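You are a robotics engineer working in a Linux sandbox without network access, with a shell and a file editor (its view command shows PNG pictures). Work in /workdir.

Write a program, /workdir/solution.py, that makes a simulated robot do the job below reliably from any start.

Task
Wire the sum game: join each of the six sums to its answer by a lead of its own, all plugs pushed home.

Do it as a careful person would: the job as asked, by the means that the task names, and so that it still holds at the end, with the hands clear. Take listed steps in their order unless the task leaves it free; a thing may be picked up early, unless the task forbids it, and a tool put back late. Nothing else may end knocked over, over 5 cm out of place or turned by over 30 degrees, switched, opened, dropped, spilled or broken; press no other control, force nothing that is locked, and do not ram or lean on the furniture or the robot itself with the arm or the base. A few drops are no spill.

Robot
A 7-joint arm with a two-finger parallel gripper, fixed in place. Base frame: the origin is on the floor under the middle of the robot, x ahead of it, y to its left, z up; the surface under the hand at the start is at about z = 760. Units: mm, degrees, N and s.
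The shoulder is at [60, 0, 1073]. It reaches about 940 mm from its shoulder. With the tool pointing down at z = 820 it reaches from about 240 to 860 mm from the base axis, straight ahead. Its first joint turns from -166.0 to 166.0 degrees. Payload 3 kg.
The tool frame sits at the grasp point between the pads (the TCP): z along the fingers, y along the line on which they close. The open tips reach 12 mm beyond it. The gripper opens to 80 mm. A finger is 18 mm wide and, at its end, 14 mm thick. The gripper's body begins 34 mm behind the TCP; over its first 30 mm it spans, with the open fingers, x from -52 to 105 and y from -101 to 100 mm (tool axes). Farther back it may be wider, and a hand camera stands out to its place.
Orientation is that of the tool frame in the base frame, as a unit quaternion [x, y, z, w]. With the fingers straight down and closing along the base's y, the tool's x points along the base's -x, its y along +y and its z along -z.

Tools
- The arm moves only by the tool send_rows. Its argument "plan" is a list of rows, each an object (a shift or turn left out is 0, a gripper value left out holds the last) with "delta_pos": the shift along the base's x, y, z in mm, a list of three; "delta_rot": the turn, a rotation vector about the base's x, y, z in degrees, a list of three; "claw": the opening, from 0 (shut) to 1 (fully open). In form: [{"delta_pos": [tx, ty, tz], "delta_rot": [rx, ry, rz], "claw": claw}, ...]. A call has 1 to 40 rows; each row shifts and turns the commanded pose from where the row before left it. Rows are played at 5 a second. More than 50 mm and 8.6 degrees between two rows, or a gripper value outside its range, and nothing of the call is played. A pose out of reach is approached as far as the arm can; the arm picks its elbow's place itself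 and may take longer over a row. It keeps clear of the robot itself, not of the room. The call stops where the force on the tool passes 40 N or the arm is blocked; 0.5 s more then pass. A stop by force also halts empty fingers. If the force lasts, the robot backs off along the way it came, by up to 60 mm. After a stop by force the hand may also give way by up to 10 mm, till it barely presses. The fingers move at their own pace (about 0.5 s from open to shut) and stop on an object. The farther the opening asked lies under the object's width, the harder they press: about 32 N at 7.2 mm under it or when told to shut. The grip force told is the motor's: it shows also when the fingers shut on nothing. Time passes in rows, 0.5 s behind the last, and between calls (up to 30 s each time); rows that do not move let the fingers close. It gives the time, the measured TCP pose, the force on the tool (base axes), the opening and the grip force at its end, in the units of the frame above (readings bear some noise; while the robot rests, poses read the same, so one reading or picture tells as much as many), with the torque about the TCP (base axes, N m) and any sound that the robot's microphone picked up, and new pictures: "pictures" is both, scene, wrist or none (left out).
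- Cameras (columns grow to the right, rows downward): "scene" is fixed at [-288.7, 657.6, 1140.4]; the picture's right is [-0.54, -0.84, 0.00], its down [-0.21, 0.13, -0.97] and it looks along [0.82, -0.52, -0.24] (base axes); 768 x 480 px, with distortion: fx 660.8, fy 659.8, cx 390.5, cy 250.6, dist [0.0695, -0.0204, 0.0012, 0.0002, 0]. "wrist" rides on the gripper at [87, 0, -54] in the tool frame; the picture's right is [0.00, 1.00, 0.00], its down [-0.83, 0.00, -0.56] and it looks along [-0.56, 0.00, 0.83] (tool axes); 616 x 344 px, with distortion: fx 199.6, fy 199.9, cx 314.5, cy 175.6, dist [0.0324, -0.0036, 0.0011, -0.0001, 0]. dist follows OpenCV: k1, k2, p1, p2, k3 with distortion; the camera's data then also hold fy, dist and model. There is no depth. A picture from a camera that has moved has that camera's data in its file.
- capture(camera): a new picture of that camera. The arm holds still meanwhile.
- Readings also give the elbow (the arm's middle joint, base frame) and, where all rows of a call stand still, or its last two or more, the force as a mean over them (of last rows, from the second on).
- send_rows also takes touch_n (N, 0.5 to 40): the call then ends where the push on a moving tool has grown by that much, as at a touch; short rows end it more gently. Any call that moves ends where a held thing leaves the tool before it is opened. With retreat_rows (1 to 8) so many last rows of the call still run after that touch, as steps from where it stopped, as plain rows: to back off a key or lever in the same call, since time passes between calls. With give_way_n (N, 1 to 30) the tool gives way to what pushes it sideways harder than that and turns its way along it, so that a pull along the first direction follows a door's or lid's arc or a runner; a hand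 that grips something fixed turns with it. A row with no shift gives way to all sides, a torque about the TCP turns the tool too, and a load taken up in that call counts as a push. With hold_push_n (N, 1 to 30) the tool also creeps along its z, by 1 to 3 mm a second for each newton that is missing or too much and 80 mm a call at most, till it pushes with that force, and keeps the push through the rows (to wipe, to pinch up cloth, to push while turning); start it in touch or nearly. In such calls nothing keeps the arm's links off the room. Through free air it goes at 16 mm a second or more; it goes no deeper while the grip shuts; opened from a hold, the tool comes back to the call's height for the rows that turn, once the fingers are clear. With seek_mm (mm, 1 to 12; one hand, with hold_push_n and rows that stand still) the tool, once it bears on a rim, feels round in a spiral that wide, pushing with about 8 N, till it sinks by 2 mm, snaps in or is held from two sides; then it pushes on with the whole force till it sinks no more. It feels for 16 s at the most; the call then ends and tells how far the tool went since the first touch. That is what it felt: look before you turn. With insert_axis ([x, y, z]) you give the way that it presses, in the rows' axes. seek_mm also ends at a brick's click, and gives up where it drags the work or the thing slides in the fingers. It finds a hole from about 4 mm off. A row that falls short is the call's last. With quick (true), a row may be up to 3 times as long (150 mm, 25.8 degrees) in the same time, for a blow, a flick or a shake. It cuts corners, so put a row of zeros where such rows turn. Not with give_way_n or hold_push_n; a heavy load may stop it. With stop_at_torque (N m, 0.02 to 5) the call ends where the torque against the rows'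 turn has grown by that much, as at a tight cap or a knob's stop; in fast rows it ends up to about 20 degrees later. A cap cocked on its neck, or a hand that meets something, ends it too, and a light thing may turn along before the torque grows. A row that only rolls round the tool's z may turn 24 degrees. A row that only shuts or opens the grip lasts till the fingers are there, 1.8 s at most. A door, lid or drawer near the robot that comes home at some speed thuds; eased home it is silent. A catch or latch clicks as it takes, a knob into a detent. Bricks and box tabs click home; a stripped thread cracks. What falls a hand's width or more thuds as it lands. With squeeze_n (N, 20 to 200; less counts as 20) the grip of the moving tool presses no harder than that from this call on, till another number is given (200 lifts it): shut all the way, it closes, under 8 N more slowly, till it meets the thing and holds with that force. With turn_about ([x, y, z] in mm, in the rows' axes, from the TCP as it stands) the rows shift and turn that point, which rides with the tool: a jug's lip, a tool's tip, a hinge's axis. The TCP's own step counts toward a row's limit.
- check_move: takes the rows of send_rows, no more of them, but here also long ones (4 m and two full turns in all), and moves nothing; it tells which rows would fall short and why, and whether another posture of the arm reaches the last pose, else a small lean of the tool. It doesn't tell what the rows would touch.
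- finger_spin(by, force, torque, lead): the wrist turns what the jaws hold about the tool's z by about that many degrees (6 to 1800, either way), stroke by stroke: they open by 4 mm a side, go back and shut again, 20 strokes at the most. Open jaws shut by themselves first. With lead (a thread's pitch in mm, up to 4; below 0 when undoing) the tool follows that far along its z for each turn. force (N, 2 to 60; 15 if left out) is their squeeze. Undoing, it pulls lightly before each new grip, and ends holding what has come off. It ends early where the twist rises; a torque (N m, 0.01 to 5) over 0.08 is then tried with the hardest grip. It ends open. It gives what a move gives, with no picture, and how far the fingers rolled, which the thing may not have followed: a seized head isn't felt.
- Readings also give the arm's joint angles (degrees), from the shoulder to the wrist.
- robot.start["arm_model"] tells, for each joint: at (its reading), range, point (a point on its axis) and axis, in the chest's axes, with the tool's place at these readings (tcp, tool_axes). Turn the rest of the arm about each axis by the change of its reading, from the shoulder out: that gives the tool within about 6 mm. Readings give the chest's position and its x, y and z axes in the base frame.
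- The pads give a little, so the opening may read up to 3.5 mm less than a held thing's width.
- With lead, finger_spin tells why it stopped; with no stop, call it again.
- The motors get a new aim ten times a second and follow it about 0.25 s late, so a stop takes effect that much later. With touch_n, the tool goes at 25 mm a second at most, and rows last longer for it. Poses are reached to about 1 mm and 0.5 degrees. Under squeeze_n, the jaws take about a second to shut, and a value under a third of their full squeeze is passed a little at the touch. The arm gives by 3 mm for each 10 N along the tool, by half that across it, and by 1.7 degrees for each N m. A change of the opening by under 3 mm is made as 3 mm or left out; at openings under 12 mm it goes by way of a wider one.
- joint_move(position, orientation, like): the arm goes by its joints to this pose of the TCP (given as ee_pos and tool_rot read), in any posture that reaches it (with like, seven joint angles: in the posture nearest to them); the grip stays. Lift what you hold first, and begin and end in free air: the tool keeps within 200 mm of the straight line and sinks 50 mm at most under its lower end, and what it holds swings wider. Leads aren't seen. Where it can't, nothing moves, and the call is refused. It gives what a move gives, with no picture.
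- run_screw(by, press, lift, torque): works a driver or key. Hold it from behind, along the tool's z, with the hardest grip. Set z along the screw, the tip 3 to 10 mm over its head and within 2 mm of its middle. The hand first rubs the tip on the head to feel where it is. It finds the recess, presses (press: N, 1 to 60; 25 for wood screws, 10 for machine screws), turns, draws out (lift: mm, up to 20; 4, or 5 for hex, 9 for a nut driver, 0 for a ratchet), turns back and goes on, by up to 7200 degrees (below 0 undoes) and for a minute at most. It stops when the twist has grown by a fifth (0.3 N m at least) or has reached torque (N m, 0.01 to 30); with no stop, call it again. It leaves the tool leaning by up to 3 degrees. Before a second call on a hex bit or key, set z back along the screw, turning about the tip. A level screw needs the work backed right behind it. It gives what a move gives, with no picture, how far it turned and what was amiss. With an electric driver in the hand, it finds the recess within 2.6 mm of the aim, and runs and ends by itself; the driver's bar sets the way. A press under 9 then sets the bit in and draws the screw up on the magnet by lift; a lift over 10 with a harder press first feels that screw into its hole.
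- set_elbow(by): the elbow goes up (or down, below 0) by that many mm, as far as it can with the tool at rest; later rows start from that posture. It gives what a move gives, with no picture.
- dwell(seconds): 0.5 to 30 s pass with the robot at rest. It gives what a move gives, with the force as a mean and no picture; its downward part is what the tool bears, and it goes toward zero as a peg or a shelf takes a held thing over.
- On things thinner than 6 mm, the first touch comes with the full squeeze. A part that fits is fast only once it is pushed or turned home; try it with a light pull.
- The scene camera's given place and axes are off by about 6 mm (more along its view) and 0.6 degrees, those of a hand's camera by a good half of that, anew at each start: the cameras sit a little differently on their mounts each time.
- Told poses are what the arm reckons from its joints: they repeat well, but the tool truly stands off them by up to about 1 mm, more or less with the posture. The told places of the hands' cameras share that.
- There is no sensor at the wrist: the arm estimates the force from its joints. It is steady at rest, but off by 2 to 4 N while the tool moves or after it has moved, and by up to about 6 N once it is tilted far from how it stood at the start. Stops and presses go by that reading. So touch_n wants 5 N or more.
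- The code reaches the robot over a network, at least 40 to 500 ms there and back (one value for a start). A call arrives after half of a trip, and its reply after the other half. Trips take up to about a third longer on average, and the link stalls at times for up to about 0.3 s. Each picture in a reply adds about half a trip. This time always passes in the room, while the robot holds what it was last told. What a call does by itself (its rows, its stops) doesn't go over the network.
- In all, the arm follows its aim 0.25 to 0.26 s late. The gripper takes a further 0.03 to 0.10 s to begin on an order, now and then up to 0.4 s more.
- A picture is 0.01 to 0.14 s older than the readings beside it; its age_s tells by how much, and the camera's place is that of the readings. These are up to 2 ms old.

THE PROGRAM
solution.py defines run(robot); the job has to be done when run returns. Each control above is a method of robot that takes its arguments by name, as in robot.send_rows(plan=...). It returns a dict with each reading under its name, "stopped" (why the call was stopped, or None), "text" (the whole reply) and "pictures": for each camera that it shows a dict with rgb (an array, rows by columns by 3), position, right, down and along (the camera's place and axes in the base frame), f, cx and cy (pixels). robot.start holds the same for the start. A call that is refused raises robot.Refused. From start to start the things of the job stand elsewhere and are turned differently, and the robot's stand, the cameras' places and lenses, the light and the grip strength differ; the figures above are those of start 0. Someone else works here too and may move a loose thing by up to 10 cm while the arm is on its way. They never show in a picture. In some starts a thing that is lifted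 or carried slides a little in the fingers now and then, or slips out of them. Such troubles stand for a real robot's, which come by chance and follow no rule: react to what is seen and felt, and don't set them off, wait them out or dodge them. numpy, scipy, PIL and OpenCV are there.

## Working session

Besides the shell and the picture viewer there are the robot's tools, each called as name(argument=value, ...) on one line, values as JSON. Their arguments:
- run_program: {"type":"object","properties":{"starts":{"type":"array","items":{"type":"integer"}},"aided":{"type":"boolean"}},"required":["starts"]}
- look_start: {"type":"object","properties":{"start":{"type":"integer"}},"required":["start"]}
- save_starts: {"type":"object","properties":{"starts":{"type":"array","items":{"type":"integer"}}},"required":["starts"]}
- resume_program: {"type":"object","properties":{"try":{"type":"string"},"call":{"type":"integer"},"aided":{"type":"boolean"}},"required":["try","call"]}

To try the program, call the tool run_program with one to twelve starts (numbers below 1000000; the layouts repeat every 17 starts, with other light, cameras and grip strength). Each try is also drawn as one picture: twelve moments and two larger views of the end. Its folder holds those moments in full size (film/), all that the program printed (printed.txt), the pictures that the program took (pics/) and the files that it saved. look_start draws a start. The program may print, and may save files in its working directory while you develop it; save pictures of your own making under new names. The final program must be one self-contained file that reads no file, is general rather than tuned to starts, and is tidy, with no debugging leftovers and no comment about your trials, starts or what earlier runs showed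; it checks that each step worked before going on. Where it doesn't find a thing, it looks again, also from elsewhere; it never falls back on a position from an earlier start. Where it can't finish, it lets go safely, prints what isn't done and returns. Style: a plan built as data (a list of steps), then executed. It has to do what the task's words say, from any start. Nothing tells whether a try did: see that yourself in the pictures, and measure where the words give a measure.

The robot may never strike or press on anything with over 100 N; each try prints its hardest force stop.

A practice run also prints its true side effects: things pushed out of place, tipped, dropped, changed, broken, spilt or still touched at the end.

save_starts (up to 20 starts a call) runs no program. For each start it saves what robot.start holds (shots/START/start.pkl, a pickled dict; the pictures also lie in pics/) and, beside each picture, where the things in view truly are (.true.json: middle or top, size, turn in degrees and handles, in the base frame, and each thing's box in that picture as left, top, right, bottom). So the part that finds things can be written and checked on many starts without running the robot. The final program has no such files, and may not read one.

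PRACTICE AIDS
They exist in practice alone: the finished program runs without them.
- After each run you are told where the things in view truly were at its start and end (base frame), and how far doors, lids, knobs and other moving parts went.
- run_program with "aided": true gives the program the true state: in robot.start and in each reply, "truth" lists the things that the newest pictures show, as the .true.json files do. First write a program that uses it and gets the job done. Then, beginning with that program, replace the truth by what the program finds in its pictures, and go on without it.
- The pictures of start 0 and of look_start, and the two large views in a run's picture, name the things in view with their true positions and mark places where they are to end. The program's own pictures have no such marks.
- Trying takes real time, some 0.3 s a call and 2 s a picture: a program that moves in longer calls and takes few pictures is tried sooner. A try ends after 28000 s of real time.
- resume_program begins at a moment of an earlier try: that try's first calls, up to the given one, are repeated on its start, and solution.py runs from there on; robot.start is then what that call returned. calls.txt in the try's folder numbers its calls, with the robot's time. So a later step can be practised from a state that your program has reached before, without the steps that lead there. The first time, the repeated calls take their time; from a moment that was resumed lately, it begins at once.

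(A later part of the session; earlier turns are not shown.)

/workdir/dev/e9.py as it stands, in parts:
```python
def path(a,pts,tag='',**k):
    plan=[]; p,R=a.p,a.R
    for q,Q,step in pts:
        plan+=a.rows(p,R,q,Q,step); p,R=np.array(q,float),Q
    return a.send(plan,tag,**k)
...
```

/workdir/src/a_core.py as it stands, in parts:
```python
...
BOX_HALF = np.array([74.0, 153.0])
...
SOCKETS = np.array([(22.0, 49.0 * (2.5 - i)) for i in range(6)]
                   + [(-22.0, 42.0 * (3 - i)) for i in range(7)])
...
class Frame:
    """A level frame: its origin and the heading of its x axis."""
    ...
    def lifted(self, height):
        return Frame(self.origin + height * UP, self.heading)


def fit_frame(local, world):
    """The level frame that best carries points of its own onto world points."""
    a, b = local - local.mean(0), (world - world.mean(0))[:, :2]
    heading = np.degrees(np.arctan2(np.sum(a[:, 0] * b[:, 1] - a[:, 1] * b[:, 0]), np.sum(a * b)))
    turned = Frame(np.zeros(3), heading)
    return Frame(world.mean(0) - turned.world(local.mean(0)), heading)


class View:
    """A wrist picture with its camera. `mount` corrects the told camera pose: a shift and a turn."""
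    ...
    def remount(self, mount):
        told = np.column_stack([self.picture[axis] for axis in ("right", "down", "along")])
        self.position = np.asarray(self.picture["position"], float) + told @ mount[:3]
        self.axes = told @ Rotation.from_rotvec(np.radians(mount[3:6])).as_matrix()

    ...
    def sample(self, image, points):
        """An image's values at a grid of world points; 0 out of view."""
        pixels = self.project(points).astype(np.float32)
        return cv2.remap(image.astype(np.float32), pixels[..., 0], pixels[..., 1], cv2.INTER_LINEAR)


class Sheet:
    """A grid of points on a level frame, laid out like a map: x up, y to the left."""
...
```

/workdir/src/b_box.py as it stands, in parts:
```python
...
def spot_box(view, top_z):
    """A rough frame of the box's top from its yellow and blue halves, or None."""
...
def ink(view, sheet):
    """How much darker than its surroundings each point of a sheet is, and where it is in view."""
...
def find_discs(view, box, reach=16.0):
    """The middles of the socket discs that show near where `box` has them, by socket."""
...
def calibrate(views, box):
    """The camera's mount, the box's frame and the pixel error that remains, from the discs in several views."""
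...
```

View /workdir/start0/pics/000_scene.png

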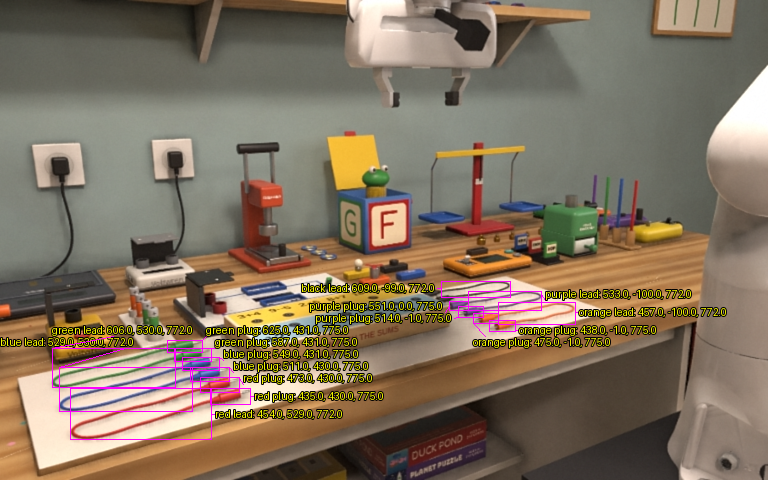

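```bash
cd /workdir; cat dev/e9.py; cat dev/tile.py; ls -la runs/011_start1 runs/011_start1/pics; ls -la --time-style=full-iso runs/011_start*/printed.txt; cat runs/011_start1/printed.txt
```

```text
def path(a,pts,tag='',**k):
    plan=[]; p,R=a.p,a.R
    for q,Q,step in pts:
        plan+=a.rows(p,R,q,Q,step); p,R=np.array(q,float),Q
    return a.send(plan,tag,**k)
def take(a,front,h,th,back,col,sq):
    h=np.array(h,float); R=frame(h,th); t=np.radians(th)
    d=12*np.cos(t)+9*np.sin(t)-6; piv=np.array([(12*np.cos(t)-d)/np.sin(t),0,12])
    g=np.array(front)-h*back-R@piv
    a.go(g+UP*100,R,claw=0.3); a.go(g+UP*8,R,step=20); a.go(g-UP*3,R,step=1.5,touch_n=7,tag='down'); a.grip(0,squeeze_n=sq); plugstate(a,col,col+'held')
    a.go(a.p+UP*60,R,step=15); return piv
def stroke(a,col,W,h,piv,L,a0,z0,z1,t0=0,extra=0):
    h=np.array(h,float)
    def pose(f,back=0):
        al=np.radians(a0+(90-a0)*f); R=frame(h,t0*(1-f))
        P=np.array([W[0],W[1],z0+(z1-z0)*f])-h*(2+L*np.cos(al)+back-extra*f)+UP*(L*np.sin(al)-back*1.3/np.tan(np.radians(a0)))
        return P-R@piv,R
    p,R=pose(0,4); a.go(p-h*5+UP*45,R,step=25); a.go(p,R,step=8); plugstate(a,col,col+'w0')
    for i,fs in enumerate(([0,.08,.16,.25],[.33,.42,.5],[.58,.67,.75],[.83,.92,1])):
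        path(a,[pose(f)+(2,) for f in fs],f'stroke{i}'); plugstate(a,col,f'{col}w{i+1}')
    a.go(a.p-h*6,step=3,squeeze_n=200); plugstate(a,col,col+'w5')
def run(robot):
    a=Arm(robot)
    piv=take(a,[473,419.5,775.3],[0,-1,0],45,17.5,'red',20)
    stroke(a,'red',[545,368.4],[0,-1,0],piv,30,45,785,799,extra=2)
    a.go(a.p+UP*40,step=20); a.go([450,440,830],step=20); a.go([450,440,809],step=10); a.grip(0.4); a.go(a.p+UP*100)
    piv=take(a,[475,9.5,775.3],[0,1,0],45,17.5,'orange',26)
    stroke(a,'orange',[545,62.4],[0,1,0],piv,30,45,785,799,extra=2)
    a.go(a.p+UP*40,step=20); a.go([450,-10,830],step=20); a.go([450,-10,809],step=10); a.grip(0.4); a.go(a.p+UP*100)
    a.go([470,200,950],frame([-1,0],30)); a.pic('t0'); a.go([400,200,900],frame([-1,0],20)); a.pic('t1')
    a.go([480,300,900],frame([0,-1],0))
    piv=take(a,[549,420.5,775.3],[0,-1,0],20,15,'blue',20)
    a.go([350,300,900],frame([1,-1],0),step=25); a.go([340,300,850],frame([1,0],0),step=25)
    stroke(a,'blue',[380,300],[1,0,0],piv,28,25,742,754,t0=-5,extra=2)
    a.go(a.p+UP*100,step=20); a.pic('s','scene')
import sys,cv2,numpy as np
# tile.py out cols scale files...
out,cols,sc=sys.argv[1],int(sys.argv[2]),float(sys.argv[3])
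ims=[cv2.imread(f) for f in sys.argv[4:]]
h=max(i.shape[0] for i in ims); w=max(i.shape[1] for i in ims)
T=[]
for i,f in zip(ims,sys.argv[4:]):
    t=np.zeros((h,w,3),np.uint8); t[:i.shape[0],:i.shape[1]]=i
    t=cv2.resize(t,None,fx=sc,fy=sc,interpolation=cv2.INTER_CUBIC if sc>1 else cv2.INTER_AREA)
    cv2.putText(t,f.split('/')[-1][:-4],(3,14),0,0.5,(0,255,255),1); T.append(t)
while len(T)%cols: T.append(T[0]*0)
cv2.imwrite(out,np.vstack([np.hstack(T[i:i+cols]) for i in range(0,len(T),cols)]))
runs/011_start1:
total 4324
drwxr-xr-x  4 agent agent    4096 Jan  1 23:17 .
drwxr-xr-x 23 agent agent    4096 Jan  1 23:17 ..
-rw-r--r--  1 agent agent     327 Jan  1  1970 calls.txt
drwxr-xr-x  2 agent agent    4096 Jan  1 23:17 film
-rw-r--r--  1 agent agent 1471960 Jan  1  1970 film.png
drwxr-xr-x  2 agent agent    4096 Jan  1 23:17 pics
-rw-r--r--  1 agent agent    1417 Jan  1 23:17 printed.txt
-rw-r--r--  1 agent agent   18958 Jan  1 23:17 solution.py
-rw-r--r--  1 agent agent  315353 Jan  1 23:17 v000.pkl
-rw-r--r--  1 agent agent  326191 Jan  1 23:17 v001.pkl
-rw-r--r--  1 agent agent  337989 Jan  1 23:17 v002.pkl
-rw-r--r--  1 agent agent  337699 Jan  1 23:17 v003.pkl
-rw-r--r--  1 agent agent  290183 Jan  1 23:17 v004.pkl
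-rw-r--r--  1 agent agent  300242 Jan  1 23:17 v005.pkl
-rw-r--r--  1 agent agent  337186 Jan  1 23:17 v006.pkl
-rw-r--r--  1 agent agent  331480 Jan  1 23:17 v007.pkl
-rw-r--r--  1 agent agent  316400 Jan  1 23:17 v008.pkl

runs/011_start1/pics:
total 3768
drwxr-xr-x 2 agent agent   4096 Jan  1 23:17 .
drwxr-xr-x 4 agent agent   4096 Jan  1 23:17 ..
-rw-r--r-- 1 agent agent    273 Jan  1  1970 000_scene.json
-rw-r--r-- 1 agent agent 625602 Jan  1  1970 000_scene.png
-rw-r--r-- 1 agent agent    274 Jan  1  1970 000_wrist.json
-rw-r--r-- 1 agent agent 317740 Jan  1  1970 000_wrist.png
-rw-r--r-- 1 agent agent    274 Jan  1  1970 002_wrist.json
-rw-r--r-- 1 agent agent 308717 Jan  1  1970 002_wrist.png
-rw-r--r-- 1 agent agent    268 Jan  1  1970 005_wrist.json
-rw-r--r-- 1 agent agent 321733 Jan  1  1970 005_wrist.png
-rw-r--r-- 1 agent agent    274 Jan  1  1970 007_wrist.json
-rw-r--r-- 1 agent agent 323020 Jan  1  1970 007_wrist.png
-rw-r--r-- 1 agent agent    274 Jan  1  1970 010_wrist.json
-rw-r--r-- 1 agent agent 337415 Jan  1  1970 010_wrist.png
-rw-r--r-- 1 agent agent    270 Jan  1  1970 012_wrist.json
-rw-r--r-- 1 agent agent 289066 Jan  1  1970 012_wrist.png
-rw-r--r-- 1 agent agent    266 Jan  1  1970 014_wrist.json
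-rw-r--r-- 1 agent agent 305159 Jan  1  1970 014_wrist.png
-rw-r--r-- 1 agent agent    272 Jan  1  1970 016_wrist.json
-rw-r--r-- 1 agent agent 331662 Jan  1  1970 016_wrist.png
-rw-r--r-- 1 agent agent    274 Jan  1  1970 019_wrist.json
-rw-r--r-- 1 agent agent 318659 Jan  1  1970 019_wrist.png
-rw-r--r-- 1 agent agent    275 Jan  1  1970 021_wrist.json
-rw-r--r-- 1 agent agent 310267 Jan  1  1970 021_wrist.png
-rw-r--r-- 1 agent agent 1417 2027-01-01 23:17:51.385795285 +0000 runs/011_start1/printed.txt
-rw-r--r-- 1 agent agent 1426 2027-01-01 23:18:20.005796492 +0000 runs/011_start13/printed.txt
-rw-r--r-- 1 agent agent 1407 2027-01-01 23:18:21.621796560 +0000 runs/011_start14/printed.txt
-rw-r--r-- 1 agent agent 1415 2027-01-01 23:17:51.317795282 +0000 runs/011_start16/printed.txt
-rw-r--r-- 1 agent agent 1407 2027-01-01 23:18:11.201796120 +0000 runs/011_start2/printed.txt
-rw-r--r-- 1 agent agent 1426 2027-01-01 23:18:23.061796621 +0000 runs/011_start3/printed.txt
-rw-r--r-- 1 agent agent 1429 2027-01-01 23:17:49.525795206 +0000 runs/011_start4/printed.txt
-rw-r--r-- 1 agent agent 1419 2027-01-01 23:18:10.229796079 +0000 runs/011_start5/printed.txt
-rw-r--r-- 1 agent agent 1424 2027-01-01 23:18:19.541796472 +0000 runs/011_start6/printed.txt
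-rw-r--r-- 1 agent agent 1418 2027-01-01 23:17:49.701795214 +0000 runs/011_start7/printed.txt
-rw-r--r-- 1 agent agent 1426 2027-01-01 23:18:05.121795864 +0000 runs/011_start8/printed.txt
-rw-r--r-- 1 agent agent 1424 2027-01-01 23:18:08.549796009 +0000 runs/011_start9/printed.txt
   #1 t2 n6 p[569.5, 14.8, 1039.4] F[-0.8, 0.2, 0.3] w80.1 q[5, 8, -4, 111, 0, 82, 0]   
   #2 pic v000
Frame(origin=array([659. ,  84.6, 805. ]), heading=0.0) 11
   #3 t6 n9 p[673.9, 346.6, 975.4] F[-0.3, -0.7, -1.0] w80.1 q[25, 64, 7, 30, 0, 110, 16]   
roll 14 False
   #4 pic v001
   #5 t9 n10 p[662.6, 226.6, 887.4] F[-0.8, 0.1, 0.7] w80.1 q[6, 30, 16, 106, -11, 45, -58]   
roll -65 True
   #6 pic v002
   #7 t12 n8 p[712.8, 207.8, 880.8] F[-0.2, 0.2, -1.5] w80.1 q[18, 59, 2, 52, -7, 96, -10]   
roll -11 True
   #8 pic v003
   #9 t13 n4 p[723.8, 92.9, 873.8] F[-0.5, -0.1, -1.8] w80.1 q[7, 57, 0, 56, 4, 96, 6]   
roll 7 True
   #10 pic v004
   #11 t15 n3 p[670.1, 92.6, 988.7] F[-0.6, -0.8, -0.3] w80.1 q[9, 22, -1, 99, 2, 69, 7]   
roll 8 True
   #12 pic v005
   #13 t17 n5 p[713.7, -22.6, 882.0] F[-0.9, 2.0, -0.2] w80.1 q[-2, 48, -5, 73, 14, 86, 19]   
roll 24 True
   #14 pic v006
   #15 t19 n7 p[666.1, -41.1, 887.1] F[-0.1, -0.1, -0.7] w80.1 q[13, 25, -18, 115, 11, 42, 64]   
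roll 71 True
   #16 pic v007
   #17 t22 n9 p[687.0, -191.8, 969.3] F[0.4, 0.4, -0.4] w80.1 q[-10, 43, -10, 68, 5, 94, -5]   
roll -2 True
   #18 pic v008
[-0.1 -3.5 -9.1 -0.   0.2 -0. ] Frame(origin=array([659.1,  94.1, 805.2]), heading=np.float64(0.25960396046435136)) 0.45258863335521654
[-0.1 -3.5 -9.1 -0.   0.2 -0. ] Frame(origin=array([659.1,  94.1, 805.2]), heading=np.float64(0.2548373980417307)) 0.45049755198962627
```

```bash
cd /workdir; for r in 005 006 008 009 010; do echo == $r; ls runs/${r}_start0 | tr '\n' ' '; echo; done; tail -n 30 dev/e6.py; echo; tail -n 30 dev/e7.py; ls v | head -50
```

```text
== 005
calls.txt film film.png held0.pkl held0.png lift0.pkl lift0.png pics pre0.pkl pre0.png printed.txt s1.pkl s1.png s2.pkl s2.png solution.py w0.pkl w0.png w1.pkl w1.png w2.pkl w2.png w3.pkl w3.png w365.pkl w365.png w368.pkl w368.png w371.pkl w371.png w374.pkl w374.png w377.pkl w377.png w380.pkl w380.png w383.pkl w383.png w4.pkl w4.png 
== 006
a0.pkl a0.png a1.pkl a1.png a2.pkl a2.png a3.pkl a3.png a4.pkl a4.png a5.pkl a5.png a6.pkl a6.png a7.pkl a7.png a8.pkl a8.png b0.pkl b0.png b10.pkl b10.png b12.pkl b12.png b14.pkl b14.png b16.pkl b16.png b18.pkl b18.png b2.pkl b2.png b4.pkl b4.png b6.pkl b6.png b8.pkl b8.png c.pkl c.png calls.txt film film.png pics printed.txt sc.pkl sc.png solution.py 
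== 008
calls.txt film film.png h0.pkl h0.png h1.pkl h1.png h2.pkl h2.png h3.pkl h3.png h4.pkl h4.png h5.pkl h5.png h6.pkl h6.png h7.pkl h7.png held.pkl held.png lift.pkl lift.png pics printed.txt solution.py w0.pkl w0.png w1.pkl w1.png w2.pkl w2.png w3.pkl w3.png w4.pkl w4.png w5.pkl w5.png 
== 009
calls.txt film film.png held.pkl held.png i0.pkl i0.png i1.pkl i1.png j0.pkl j0.png j1.pkl j1.png j2.pkl j2.png j3.pkl j3.png j4.pkl j4.png k0.pkl k0.png k1.pkl k1.png k2.pkl k2.png k3.pkl k3.png k4.pkl k4.png k5.pkl k5.png pics printed.txt s.pkl s.png solution.py w0.pkl w0.png w1.pkl w1.png w2.pkl w2.png w3.pkl w3.png w4.pkl w4.png w5.pkl w5.png w6.pkl w6.png w7.pkl w7.png w8.pkl w8.png 
== 010
blueheld.pkl blueheld.png bluew0.pkl bluew0.png bluew1.pkl bluew1.png bluew2.pkl bluew2.png bluew3.pkl bluew3.png bluew4.pkl bluew4.png bluew5.pkl bluew5.png calls.txt film film.png orangeheld.pkl orangeheld.png orangew0.pkl orangew0.png orangew1.pkl orangew1.png orangew2.pkl orangew2.png orangew3.pkl orangew3.png orangew4.pkl orangew4.png orangew5.pkl orangew5.png pics printed.txt redheld.pkl redheld.png redw0.pkl redw0.png redw1.pkl redw1.png redw2.pkl redw2.png redw3.pkl redw3.png redw4.pkl redw4.png redw5.pkl redw5.png s.pkl s.png solution.py t0.pkl t0.png t1.pkl t1.png 
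def run(robot):
    a=Arm(robot); a.last=robot.send_rows(plan=[{}])
    R=frame([0,-1],-11); tip=np.array([-2.3,0,36.0]); S=np.array([582.7,333.6,804.7])
    a.go(S+UP*8-R@tip,R,step=10)
    for k,(dx,dy) in enumerate([(-2.5,0),(0,2.5),(0,-2.5)]):
        T=S+[dx,dy,0]-R@tip
        a.go(T+UP*2,R,step=3)
        t0=a.last['time_s']
        L=a.send([{}]*3,'SEEK',hold_push_n=10,seek_mm=4,insert_axis=[0,0,-1]); print('   tip',a.p+a.R@tip-S,L['time_s']-t0, L['text'].split('\n')[-2:]); plugstate(a,'red',f'a{k+1}')
        a.go(a.p+UP*14,R,step=3,tag='pull'); plugstate(a,'red')
    # angle error of 6 degrees
    R2=frame([0,-1],-5); T=S+[0,0,0]-R2@tip
    a.go(T+UP*2,R2,step=3)
    L=a.send([{}]*3,'SEEK6',hold_push_n=22,seek_mm=4,insert_axis=[0,0,-1]); print('   tip',a.p+a.R@tip-S, L['text'].split('\n')[-2:]); plugstate(a,'red','b')
    a.grip(0.3); plugstate(a,'red')
    # press on the shoulder
    R=frame([0,-1],0); P=np.array([S[0],S[1],805+25+12+6])
    a.go(a.p+UP*12,step=4); a.go(P,R,step=4); a.grip(0.11); plugstate(a,'red','c')
    a.go(P-UP*16,R,step=1,touch_n=30,tag='PRESS'); plugstate(a,'red','d')
    a.grip(0.3); a.go(a.p+UP*80,step=10); plugstate(a,'red')
    R=frame([-1,0],30)
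    for i,y in enumerate((560,460,360,215,70,-30,-130)):
        a.go([660,y*0.9,960],R); a.pic(f'o{i}')
    # fine positioning
    R=frame([-1,0],0); a.go([500,215,900],R)
    for d in (0.3,0.3,0.3,0.3,-0.3,-0.3,-0.3,-0.3,1,1,-1,-1,0,0):
        a.send([dict(delta_pos=[d,d,0]),{}],f'fine{d}')
    # is the mat fixed?
    a.go([385,215,790],R,claw=0); a.go([385,215,775],R,step=5); a.pic('m0'); a.go([405,215,775],R,step=1,touch_n=15,tag='mat edge'); a.pic('m1')
    a.go([385,215,790],R); a.go([385,215,900],R)

    return a.send(plan,tag,**k)
def others(a,name):
    r=a.pic(name,'scene'); print('   ',[(t['centre'],t.get('tilt')) for t in r['truth'] if t['name']=='red plug'],[t for t in r['truth'] if t['name']=='red lead'])
def run(robot):
    a=Arm(robot); h=[0,-1]
    th=20; R=frame(h,th)
    g=np.array([473,419.5+16,790.])
    a.go(g+UP*100,R,claw=0.3); a.go(g+UP*5,R,step=20); a.go(g-UP*9,R,step=1.5,touch_n=7,tag='down'); a.grip(0,squeeze_n=20); plugstate(a,'red','held')
    a.go(a.p+UP*40,R,step=15); plugstate(a,'red','lift')
    yw=215.4+153-3.5; L=28; piv=np.array([-1.1,0,9.1]); t0=-10; a0=th-t0
    yw=368.4
    def pose(f,back=0):
        al=np.radians(a0+(90-a0)*f); R=frame(h,t0*(1-f)); zt=786+(800-786)*f
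        P=np.array([510,yw+2+L*np.cos(al)+back,zt+L*np.sin(al)-back*2.2])
        return P-R@piv,R
    p,R=pose(0,3.5); a.go(p+[0,10,30],R,step=15); a.go(p,R,step=6); plugstate(a,'red','w0')
    for i,fs in enumerate(([0,.06,.12,.18,.25],[.31,.37,.43,.5],[.56,.62,.68,.75],[.81,.87,.93,1])):
        path(a,[pose(f)+(2,) for f in fs],f'stroke{i}'); plugstate(a,'red',f'w{i+1}')
    R=frame(h,0)
    a.go(a.p+[0,8,0],R,step=3,squeeze_n=200); plugstate(a,'red','w5')
    a.go(a.p+[0,10,60],R,step=15); others(a,'h0')
    S=np.array([450,465,769.])
    a.go(S+[0,-25,250],R,step=20); others(a,'h1')
    a.go(S+[0,-25,310],R,step=10); others(a,'h2')
    a.go(S+[0,-25,360],R,step=10); others(a,'h3')
    d=unit([1,-1,0]); top=np.array([450,440,769.])
    pts=[(top+UP*z+d*s,R,15) for s,z in ((0,335),(40,310),(90,260),(130,200),(150,140))]
    path(a,pts,'lay'); others(a,'h4')
    a.go([584,338,860],R,step=15); others(a,'h5'); plugstate(a,'red','h6')
    a.go([540,420,950],frame(h,25),step=15); a.pic('h7')
a.png
b.png
s0.png
s1.png
s2.png
w0.png
w1.png
w2.png
```

View /workdir/runs/006_start0/film.png

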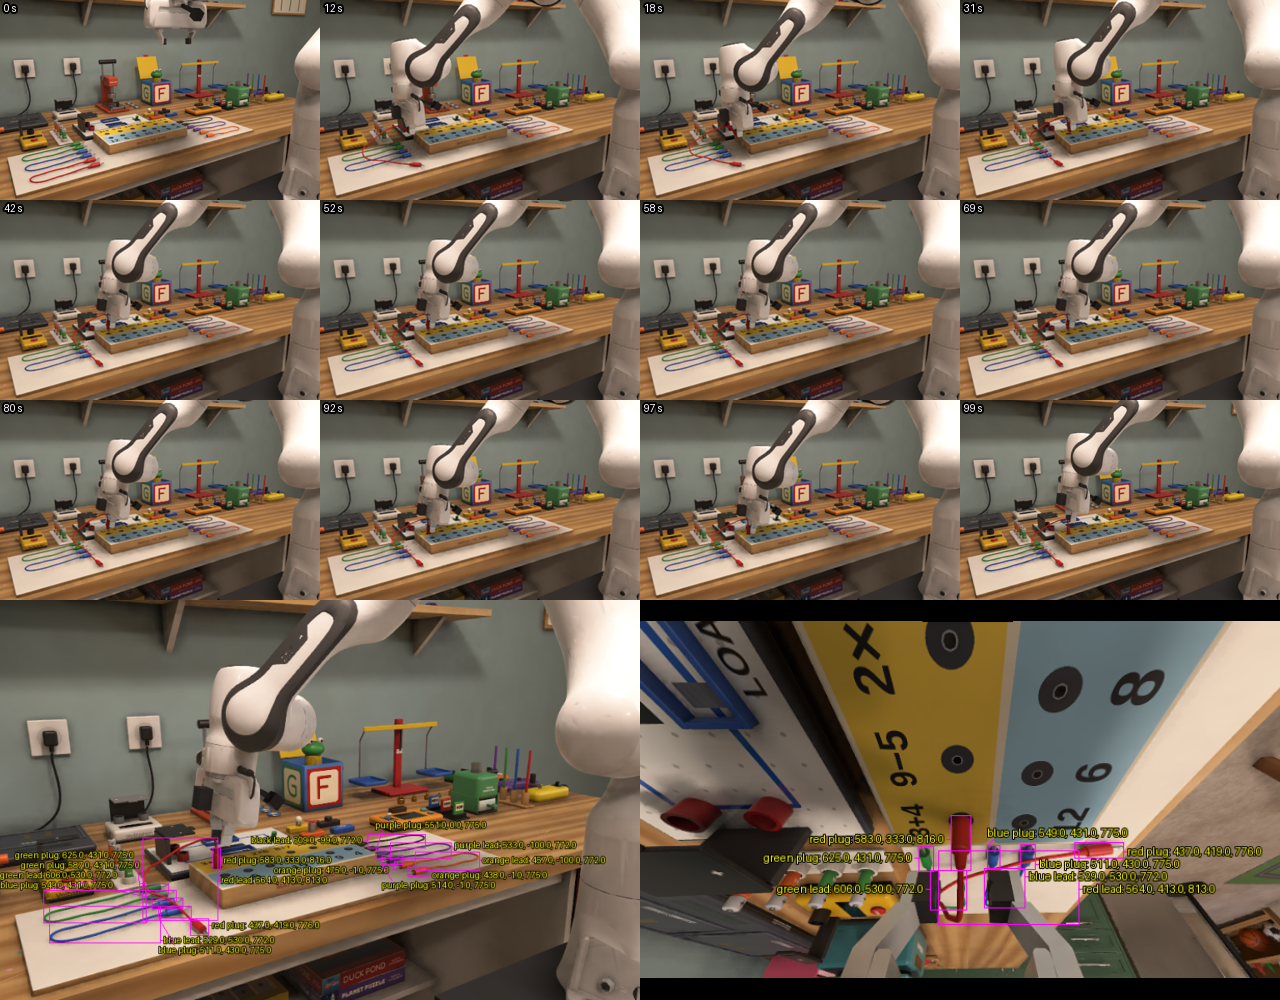

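```bash
cd /workdir; cat dev/lib0.py | head -70; python3 -c "
import pickle
d=pickle.load(open('runs/011_start1/v001.pkl','rb'))
for t in d['truth'][:6]: print(t)
print([t['name'] for t in d['truth']])
"; grep -v '^   *$' runs/010_start0/printed.txt | head -24 | cut -c1-220
```

```text
import numpy as np, cv2, pickle
from scipy.spatial.transform import Rotation as Rot
np.set_printoptions(precision=2, suppress=True, linewidth=150)
UP=np.array([0,0,1.])
def unit(v): v=np.asarray(v,float); return v/np.linalg.norm(v)
def frame(cam_dir, tilt):
    """tool x toward cam_dir (horizontal); tilt>0 lifts the camera side (tool z leans toward cam_dir)"""
    h=unit([cam_dir[0],cam_dir[1],0]); t=np.radians(tilt)
    z=-UP*np.cos(t)+h*np.sin(t); x=h*np.cos(t)+UP*np.sin(t)
    return np.column_stack([x,np.cross(z,x),z])
class Arm:
    def __init__(s,robot):
        s.r=robot; s.last=robot.start; s.n=0; s.log=[]
    @property
    def p(s): return np.array(s.last['ee_pos'],float)
    @property
    def R(s): return Rot.from_quat(s.last['tool_rot']).as_matrix()
    def rows(s,p0,R0,p,R,step=40,turn=8):
        d=np.asarray(p,float)-p0; w=np.degrees(Rot.from_matrix(R@R0.T).as_rotvec())
        n=int(max(1,np.ceil(np.linalg.norm(d)/step),np.ceil(np.linalg.norm(w)/turn)))
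        return [dict(delta_pos=(d/n).tolist(),delta_rot=(w/n).tolist()) for _ in range(n)]
    def send(s,plan,tag='',**k):
        for i in range(0,len(plan),40):
            s.last=s.r.send_rows(plan=plan[i:i+40],**k)
            if s.last['stopped']: break
        L=s.last
        print(tag,'t',L['time_s'],'p',L['ee_pos'],'F',L['contact_force'],'T',L['torque'],'w',L['grip_width'],L['grip_force'],'q',L['joint angles'],'STOP' if L['stopped'] else '',L['stopped'] or '', L.get('sound',''))
        return L
    def go(s,p=None,R=None,claw=None,step=40,tag='',**k):
        p=s.p if p is None else p; R=s.R if R is None else R
        plan=s.rows(s.p,s.R,p,R,step)
        if claw is not None: plan[0]['claw']=claw
        return s.send(plan,tag,**k)
    def grip(s,claw,tag='grip',**k): return s.send([dict(claw=claw),{},{}],tag,**k)
    def pic(s,name,cam='wrist'):
        r=s.r.capture(camera=cam); c=r['pictures'][cam]
        pickle.dump(dict(cam=c,p=s.p,R=s.R,w=s.last['grip_width'],truth=r.get('truth')),open(f'{name}.pkl','wb'))
        cv2.imwrite(f'{name}.png',c['rgb'][:,:,::-1]); return r
import numpy as np, cv2, pickle, json
def project(c,P):
    P=np.asarray(P,float)-np.asarray(c['position'])
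    z=P@np.asarray(c['along']); z=np.where(z>1,z,np.nan)
    x=P@np.asarray(c['right'])/z; y=P@np.asarray(c['down'])/z
    k1,k2,p1,p2,k3=c['dist']; r2=x*x+y*y; g=1+r2*(k1+r2*(k2+r2*k3))
    return np.stack([c['cx']+c['f']*(x*g+2*p1*x*y+p2*(r2+2*x*x)), c['cy']+c['fy']*(y*g+p1*(r2+2*y*y)+2*p2*x*y)],-1)
def ortho(c,o,u,v,w,h,res):
    I,J=np.meshgrid(np.arange(w),np.arange(h))
    P=np.asarray(o)+I[...,None]*res*np.asarray(u)+J[...,None]*res*np.asarray(v)
    m=np.nan_to_num(project(c,P),nan=-99).astype(np.float32)
    return cv2.remap(c['rgb'],m[...,0],m[...,1],cv2.INTER_CUBIC)
def loadcam(path):
    c=json.load(open(path+'.json')); c['rgb']=cv2.imread(path+'.png')[:,:,::-1].copy()
    for k in ('position','right','down','along','dist'): c[k]=np.array(c[k],float)
    return c
CAL=[3.19,-3.87,-2.81,-0.3,0.01,0.42]
def fix(c,x=CAL):
    A=np.column_stack([c['right'],c['down'],c['along']]); B=A@Rot.from_rotvec(np.radians(x[3:6])).as_matrix()
    return dict(c,position=c['position']+A@x[:3],right=B[:,0],down=B[:,1],along=B[:,2])
def discs(c):
    im=ortho(c,[660,390,804.7],[0,-1,0],[-1,0,0],700,340,0.5)
    g=cv2.GaussianBlur(im,(0,0),1).astype(float).max(2)
    bg=cv2.morphologyEx(g,cv2.MORPH_CLOSE,np.ones((51,51)))
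    m=((g<0.65*bg)).astype(np.uint8)
    cs,_=cv2.findContours(m,cv2.RETR_EXTERNAL,cv2.CHAIN_APPROX_NONE)
    L=[]
    for k in cs:
        if len(k)>50:
            (x,y),(a,b),_=cv2.fitEllipse(k)
            if 28<a and b<36 and cv2.contourArea(k)>0.93*np.pi*a*b/4: L.append((660-y/2,390-x/2))
    return np.array(sorted(L,key=lambda t:-t[1]))
{'name': 'red lead', 'centre': [551.0, 409.0, 772.0], 'corners': [[534.0, 469.0, 771.0], [533.0, 332.0, 775.0], [570.0, 332.0, 775.0], [565.0, 472.0, 771.0]], 'top_z': 775.0}
{'name': 'red plug', 'centre': [533.0, 310.0, 775.0], 'size': [12.0, 12.0, 49.0], 'yaw': 105.0, 'tilt': 90, 'foot_top_z': [769.0, 781.0]}
{'name': 'red plug', 'centre': [570.0, 310.0, 775.0], 'size': [12.0, 12.0, 49.0], 'yaw': 171.0, 'tilt': 90, 'foot_top_z': [769.0, 781.0]}
{'name': 'blue lead', 'centre': [627.0, 409.0, 772.0], 'corners': [[613.0, 473.0, 771.0], [608.0, 332.0, 775.0], [647.0, 332.0, 775.0], [641.0, 473.0, 771.0]], 'top_z': 775.0}
{'name': 'blue plug', 'centre': [609.0, 310.0, 775.0], 'size': [12.0, 12.0, 49.0], 'yaw': 158.0, 'tilt': 90, 'foot_top_z': [769.0, 781.0]}
{'name': 'blue plug', 'centre': [647.0, 310.0, 775.0], 'size': [12.0, 12.0, 49.0], 'yaw': 82.0, 'tilt': 90, 'foot_top_z': [769.0, 781.0]}
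['red lead', 'red plug', 'red plug', 'blue lead', 'blue plug', 'blue plug', 'green lead', 'green plug', 'green plug', 'orange lead', 'orange plug', 'orange plug', 'purple lead', 'purple plug', 'purple plug', 'black lead']
 t 3.2 p [473.7, 445.6, 884.0] F [-1.4, 1.9, -1.4] T [-0.19, -0.08, 0.25] w 23.4 0.2 q [45.5, 48.3, 14.1, 75.5, -32.3, 98.7, -23.8]   
 t 4.9 p [473.0, 445.2, 791.9] F [-2.1, 1.9, -1.6] T [-0.26, -0.13, 0.32] w 23.4 0.0 q [46.0, 57.0, 13.0, 73.9, -33.4, 92.0, -21.5]   
down t 7.2 p [473.1, 444.8, 784.6] F [-0.5, 2.3, 0.1] T [-0.23, 0.06, 0.31] w 23.4 0.1 q [45.9, 57.6, 12.9, 73.8, -33.2, 91.2, -20.9] STOP stopped in row 8: the force on the tool changed by as much as was asked; the comm
grip t 9.0 p [472.9, 445.0, 784.7] F [-0.5, 2.6, -0.2] T [-0.13, 0.04, 0.29] w 10.6 17.9 q [46.1, 57.6, 12.8, 73.8, -33.3, 91.3, -20.7]   
   plug [473.0, 430.0, 775.0] tilt 90 in tool [ 3.81 -0.1  17.45] disc [539.14 340.93 582.85 337.66]
 t 10.7 p [472.6, 445.3, 844.5] F [-1.4, 1.6, -2.8] T [-0.3, -0.06, 0.29] w 10.6 17.4 q [45.7, 51.6, 13.5, 75.5, -32.3, 95.5, -22.7]   
 t 12.5 p [545.2, 400.7, 858.2] F [-0.6, 0.3, -0.7] T [-0.17, -0.07, -0.04] w 10.6 17.9 q [17.5, 32.7, 23.3, 108.9, -18.6, 42.2, -38.8]   
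 t 14.5 p [545.6, 395.1, 812.9] F [-0.1, -0.2, -0.8] T [-0.19, -0.11, -0.04] w 10.6 17.9 q [18.7, 37.3, 21.1, 109.0, -21.0, 37.6, -37.2]   
   plug [546.0, 391.0, 797.0] tilt 46 in tool [ 4.05 -0.41 15.91] disc [538.84 341.65 582.7  338.23]
stroke0 t 17.3 p [545.2, 385.6, 825.5] F [-1.3, 0.9, -1.6] T [-0.09, -0.17, -0.04] w 10.6 17.4 q [17.3, 35.0, 21.7, 110.8, -20.2, 37.9, -38.1]   
   plug [546.0, 384.0, 807.0] tilt 31 in tool [ 1.6  -0.81 18.5 ] disc [539.12 341.57 582.88 338.16]
stroke1 t 19.5 p [545.0, 380.6, 831.6] F [-0.2, 1.2, -2.5] T [-0.15, -0.05, 0.08] w 10.6 17.9 q [16.5, 33.8, 22.1, 111.8, -19.8, 38.1, -39.1]   
   plug [546.0, 380.0, 812.0] tilt 21 in tool [ 0.6 -1.  19.6] disc [538.83 341.66 582.73 338.27]
stroke2 t 21.7 p [544.5, 373.9, 836.7] F [-0.5, 1.8, -2.1] T [-0.3, -0.07, 0.0] w 10.6 17.8 q [15.7, 32.6, 22.5, 112.9, -19.4, 38.0, -39.8]   
   plug [545.0, 376.0, 817.0] tilt 9 in tool [-2.04 -0.5  19.71] disc [539.15 341.33 582.91 338.09]
stroke3 t 23.8 p [544.9, 368.7, 841.7] F [0.1, 2.4, 0.0] T [-0.05, -0.01, -0.06] w 10.9 19.0 q [14.9, 31.6, 22.8, 113.9, -18.9, 37.9, -40.5]   
   plug [546.0, 372.0, 821.0] tilt 1 in tool [-3.18 -1.11 20.72] disc [538.89 341.23 582.72 337.89]
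 t 25.0 p [544.7, 374.0, 841.0] F [-1.2, -0.4, -1.3] T [-0.08, -0.09, 0.04] w 10.6 32.1 q [15.7, 32.1, 22.5, 112.9, -19.3, 38.6, -39.8]   
   plug [546.0, 377.0, 821.0] tilt 1 in tool [-3.02 -1.28 20.  ] disc [538.97 341.34 582.86 338.02]
 t 26.2 p [544.9, 374.1, 881.0] F [-1.5, -0.3, -2.1] T [-0.15, -0.2, 0.12] w 10.6 31.8 q [14.3, 27.7, 24.5, 113.2, -16.8, 42.5, -41.4]   
 t 28.2 p [450.1, 439.6, 830.0] F [0.7, 0.6, -2.1] T [-0.19, 0.02, 0.0] w 10.6 31.7 q [24.4, 30.6, 23.8, 118.3, -21.2, 35.1, -27.4]   
 t 29.5 p [450.1, 441.5, 814.0] F [-3.0, -2.1, 10.9] T [-0.04, -0.08, 0.09] w 10.6 32.3 q [25.3, 32.7, 22.8, 117.6, -22.4, 33.6, -26.6]   
grip t 31.5 p [450.1, 441.8, 814.0] F [-1.7, -1.3, 1.0] T [0.08, -0.21, 0.11] w 31.7 0.0 q [25.3, 32.7, 22.8, 117.6, -22.4, 33.8, -26.5]   
 t 32.7 p [449.4, 439.6, 908.9] F [-0.1, -2.0, -1.0] T [0.11, -0.04, 0.06] w 31.7 0.0 q [20.9, 21.4, 28.4, 118.6, -14.9, 43.3, -31.6]   
```

```bash
cd /workdir; python3 dev/tile.py v/a.png 2 1.0 runs/010_start0/redheld.png runs/010_start0/redw0.png runs/010_start0/redw5.png runs/010_start0/orangew5.png runs/008_start0/h7.png runs/009_start0/i1.png
```

```text
(no output)
```

View /workdir/v/a.png

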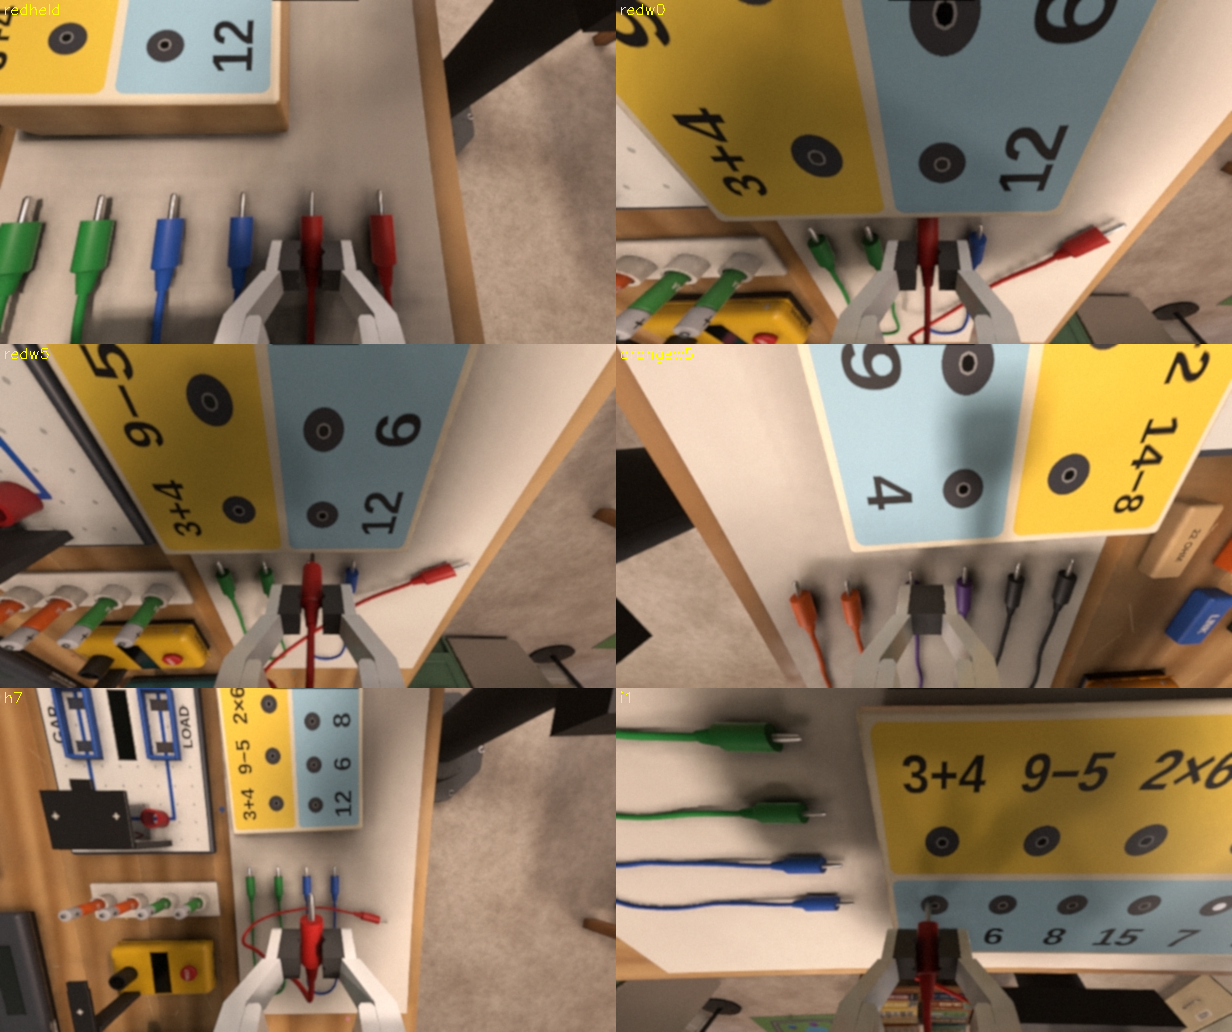

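```bash
cd /workdir; cat > dev/off.py <<'EOF'
# offline helpers: load src + saved views
import sys, glob, pickle, os
for f in sorted(glob.glob('/workdir/src/*.py')): exec(compile(open(f).read(), f, 'exec'))
np.set_printoptions(precision=2, suppress=True, linewidth=170)
def load(path, mount=None):
    d = pickle.load(open(path, 'rb')); c = dict(d['cam']); c['rgb'] = cv2.imdecode(d['cam']['rgb'], 1)
    v = View(c, d['reading'], d['mount'] if mount is None else mount); v.truth = d['truth']; v.extra = d
    return v
STARTS = [1,2,3,4,5,6,7,8,9,13,14,16]
def survey(s):
    V = [load(f'/workdir/runs/011_start{s}/v{i:03d}.pkl', np.zeros(6)) for i in range(9)]
    p = f'/workdir/runs/011_start{s}/cal.pkl'
    if not os.path.exists(p):
        box = spot_box(V[0], 805.); D = find_discs(V[0], box); box = fit_frame(SOCKETS[list(D)], np.array(list(D.values())))
        for _ in range(2): m, box, e = calibrate(V[2:8], box)
        pickle.dump((m, box.origin, box.heading), open(p, 'wb'))
    m, o, h = pickle.load(open(p, 'rb'))
    for v in V: v.remount(m)
    return V, Frame(o, h)
def save(name, im): cv2.imwrite(f'/workdir/v/{name}.png', np.clip(im, 0, 255).astype(np.uint8)[..., ::-1] if im.ndim == 3 else np.clip(im, 0, 255).astype(np.uint8))
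EOF
cat > dev/t1.py <<'EOF'
exec(open('/workdir/dev/off.py').read())
rows=[]
for s in (1,4,8,14):
    V,box=survey(s); sh=Sheet(box,BOX_HALF,0.5)
    num=0;den=1e-9
    for v in V[2:8]:
        d,ok=ink(v,sh); ray=sh.points-v.position; dist=np.linalg.norm(ray,axis=-1)
        w=ok*(-ray[...,2]/dist)**2*(100/dist)**4
        num=num+w*d; den=den+w
    rows.append(255-300*num/den)
save('a',np.vstack([np.hstack(rows[:2]),np.hstack(rows[2:])]))
rows=[]
for s in (1,4,8,14):
    V,box=survey(s); sh=Sheet(box.lifted(-35.5),(200,480),1.5)
    rows.append(np.hstack([V[0].sample(V[0].rgb,sh.points), np.where((sh.xy[...,1]>0)[...,None],V[1].sample(V[1].rgb,sh.points),V[8].sample(V[8].rgb,sh.points))]))
save('b',np.vstack(rows))
EOF
python3 dev/t1.py; fc-list 2>/dev/null | head; find / -name "*.ttf" 2>/dev/null | head
```

```text
(no output)
```

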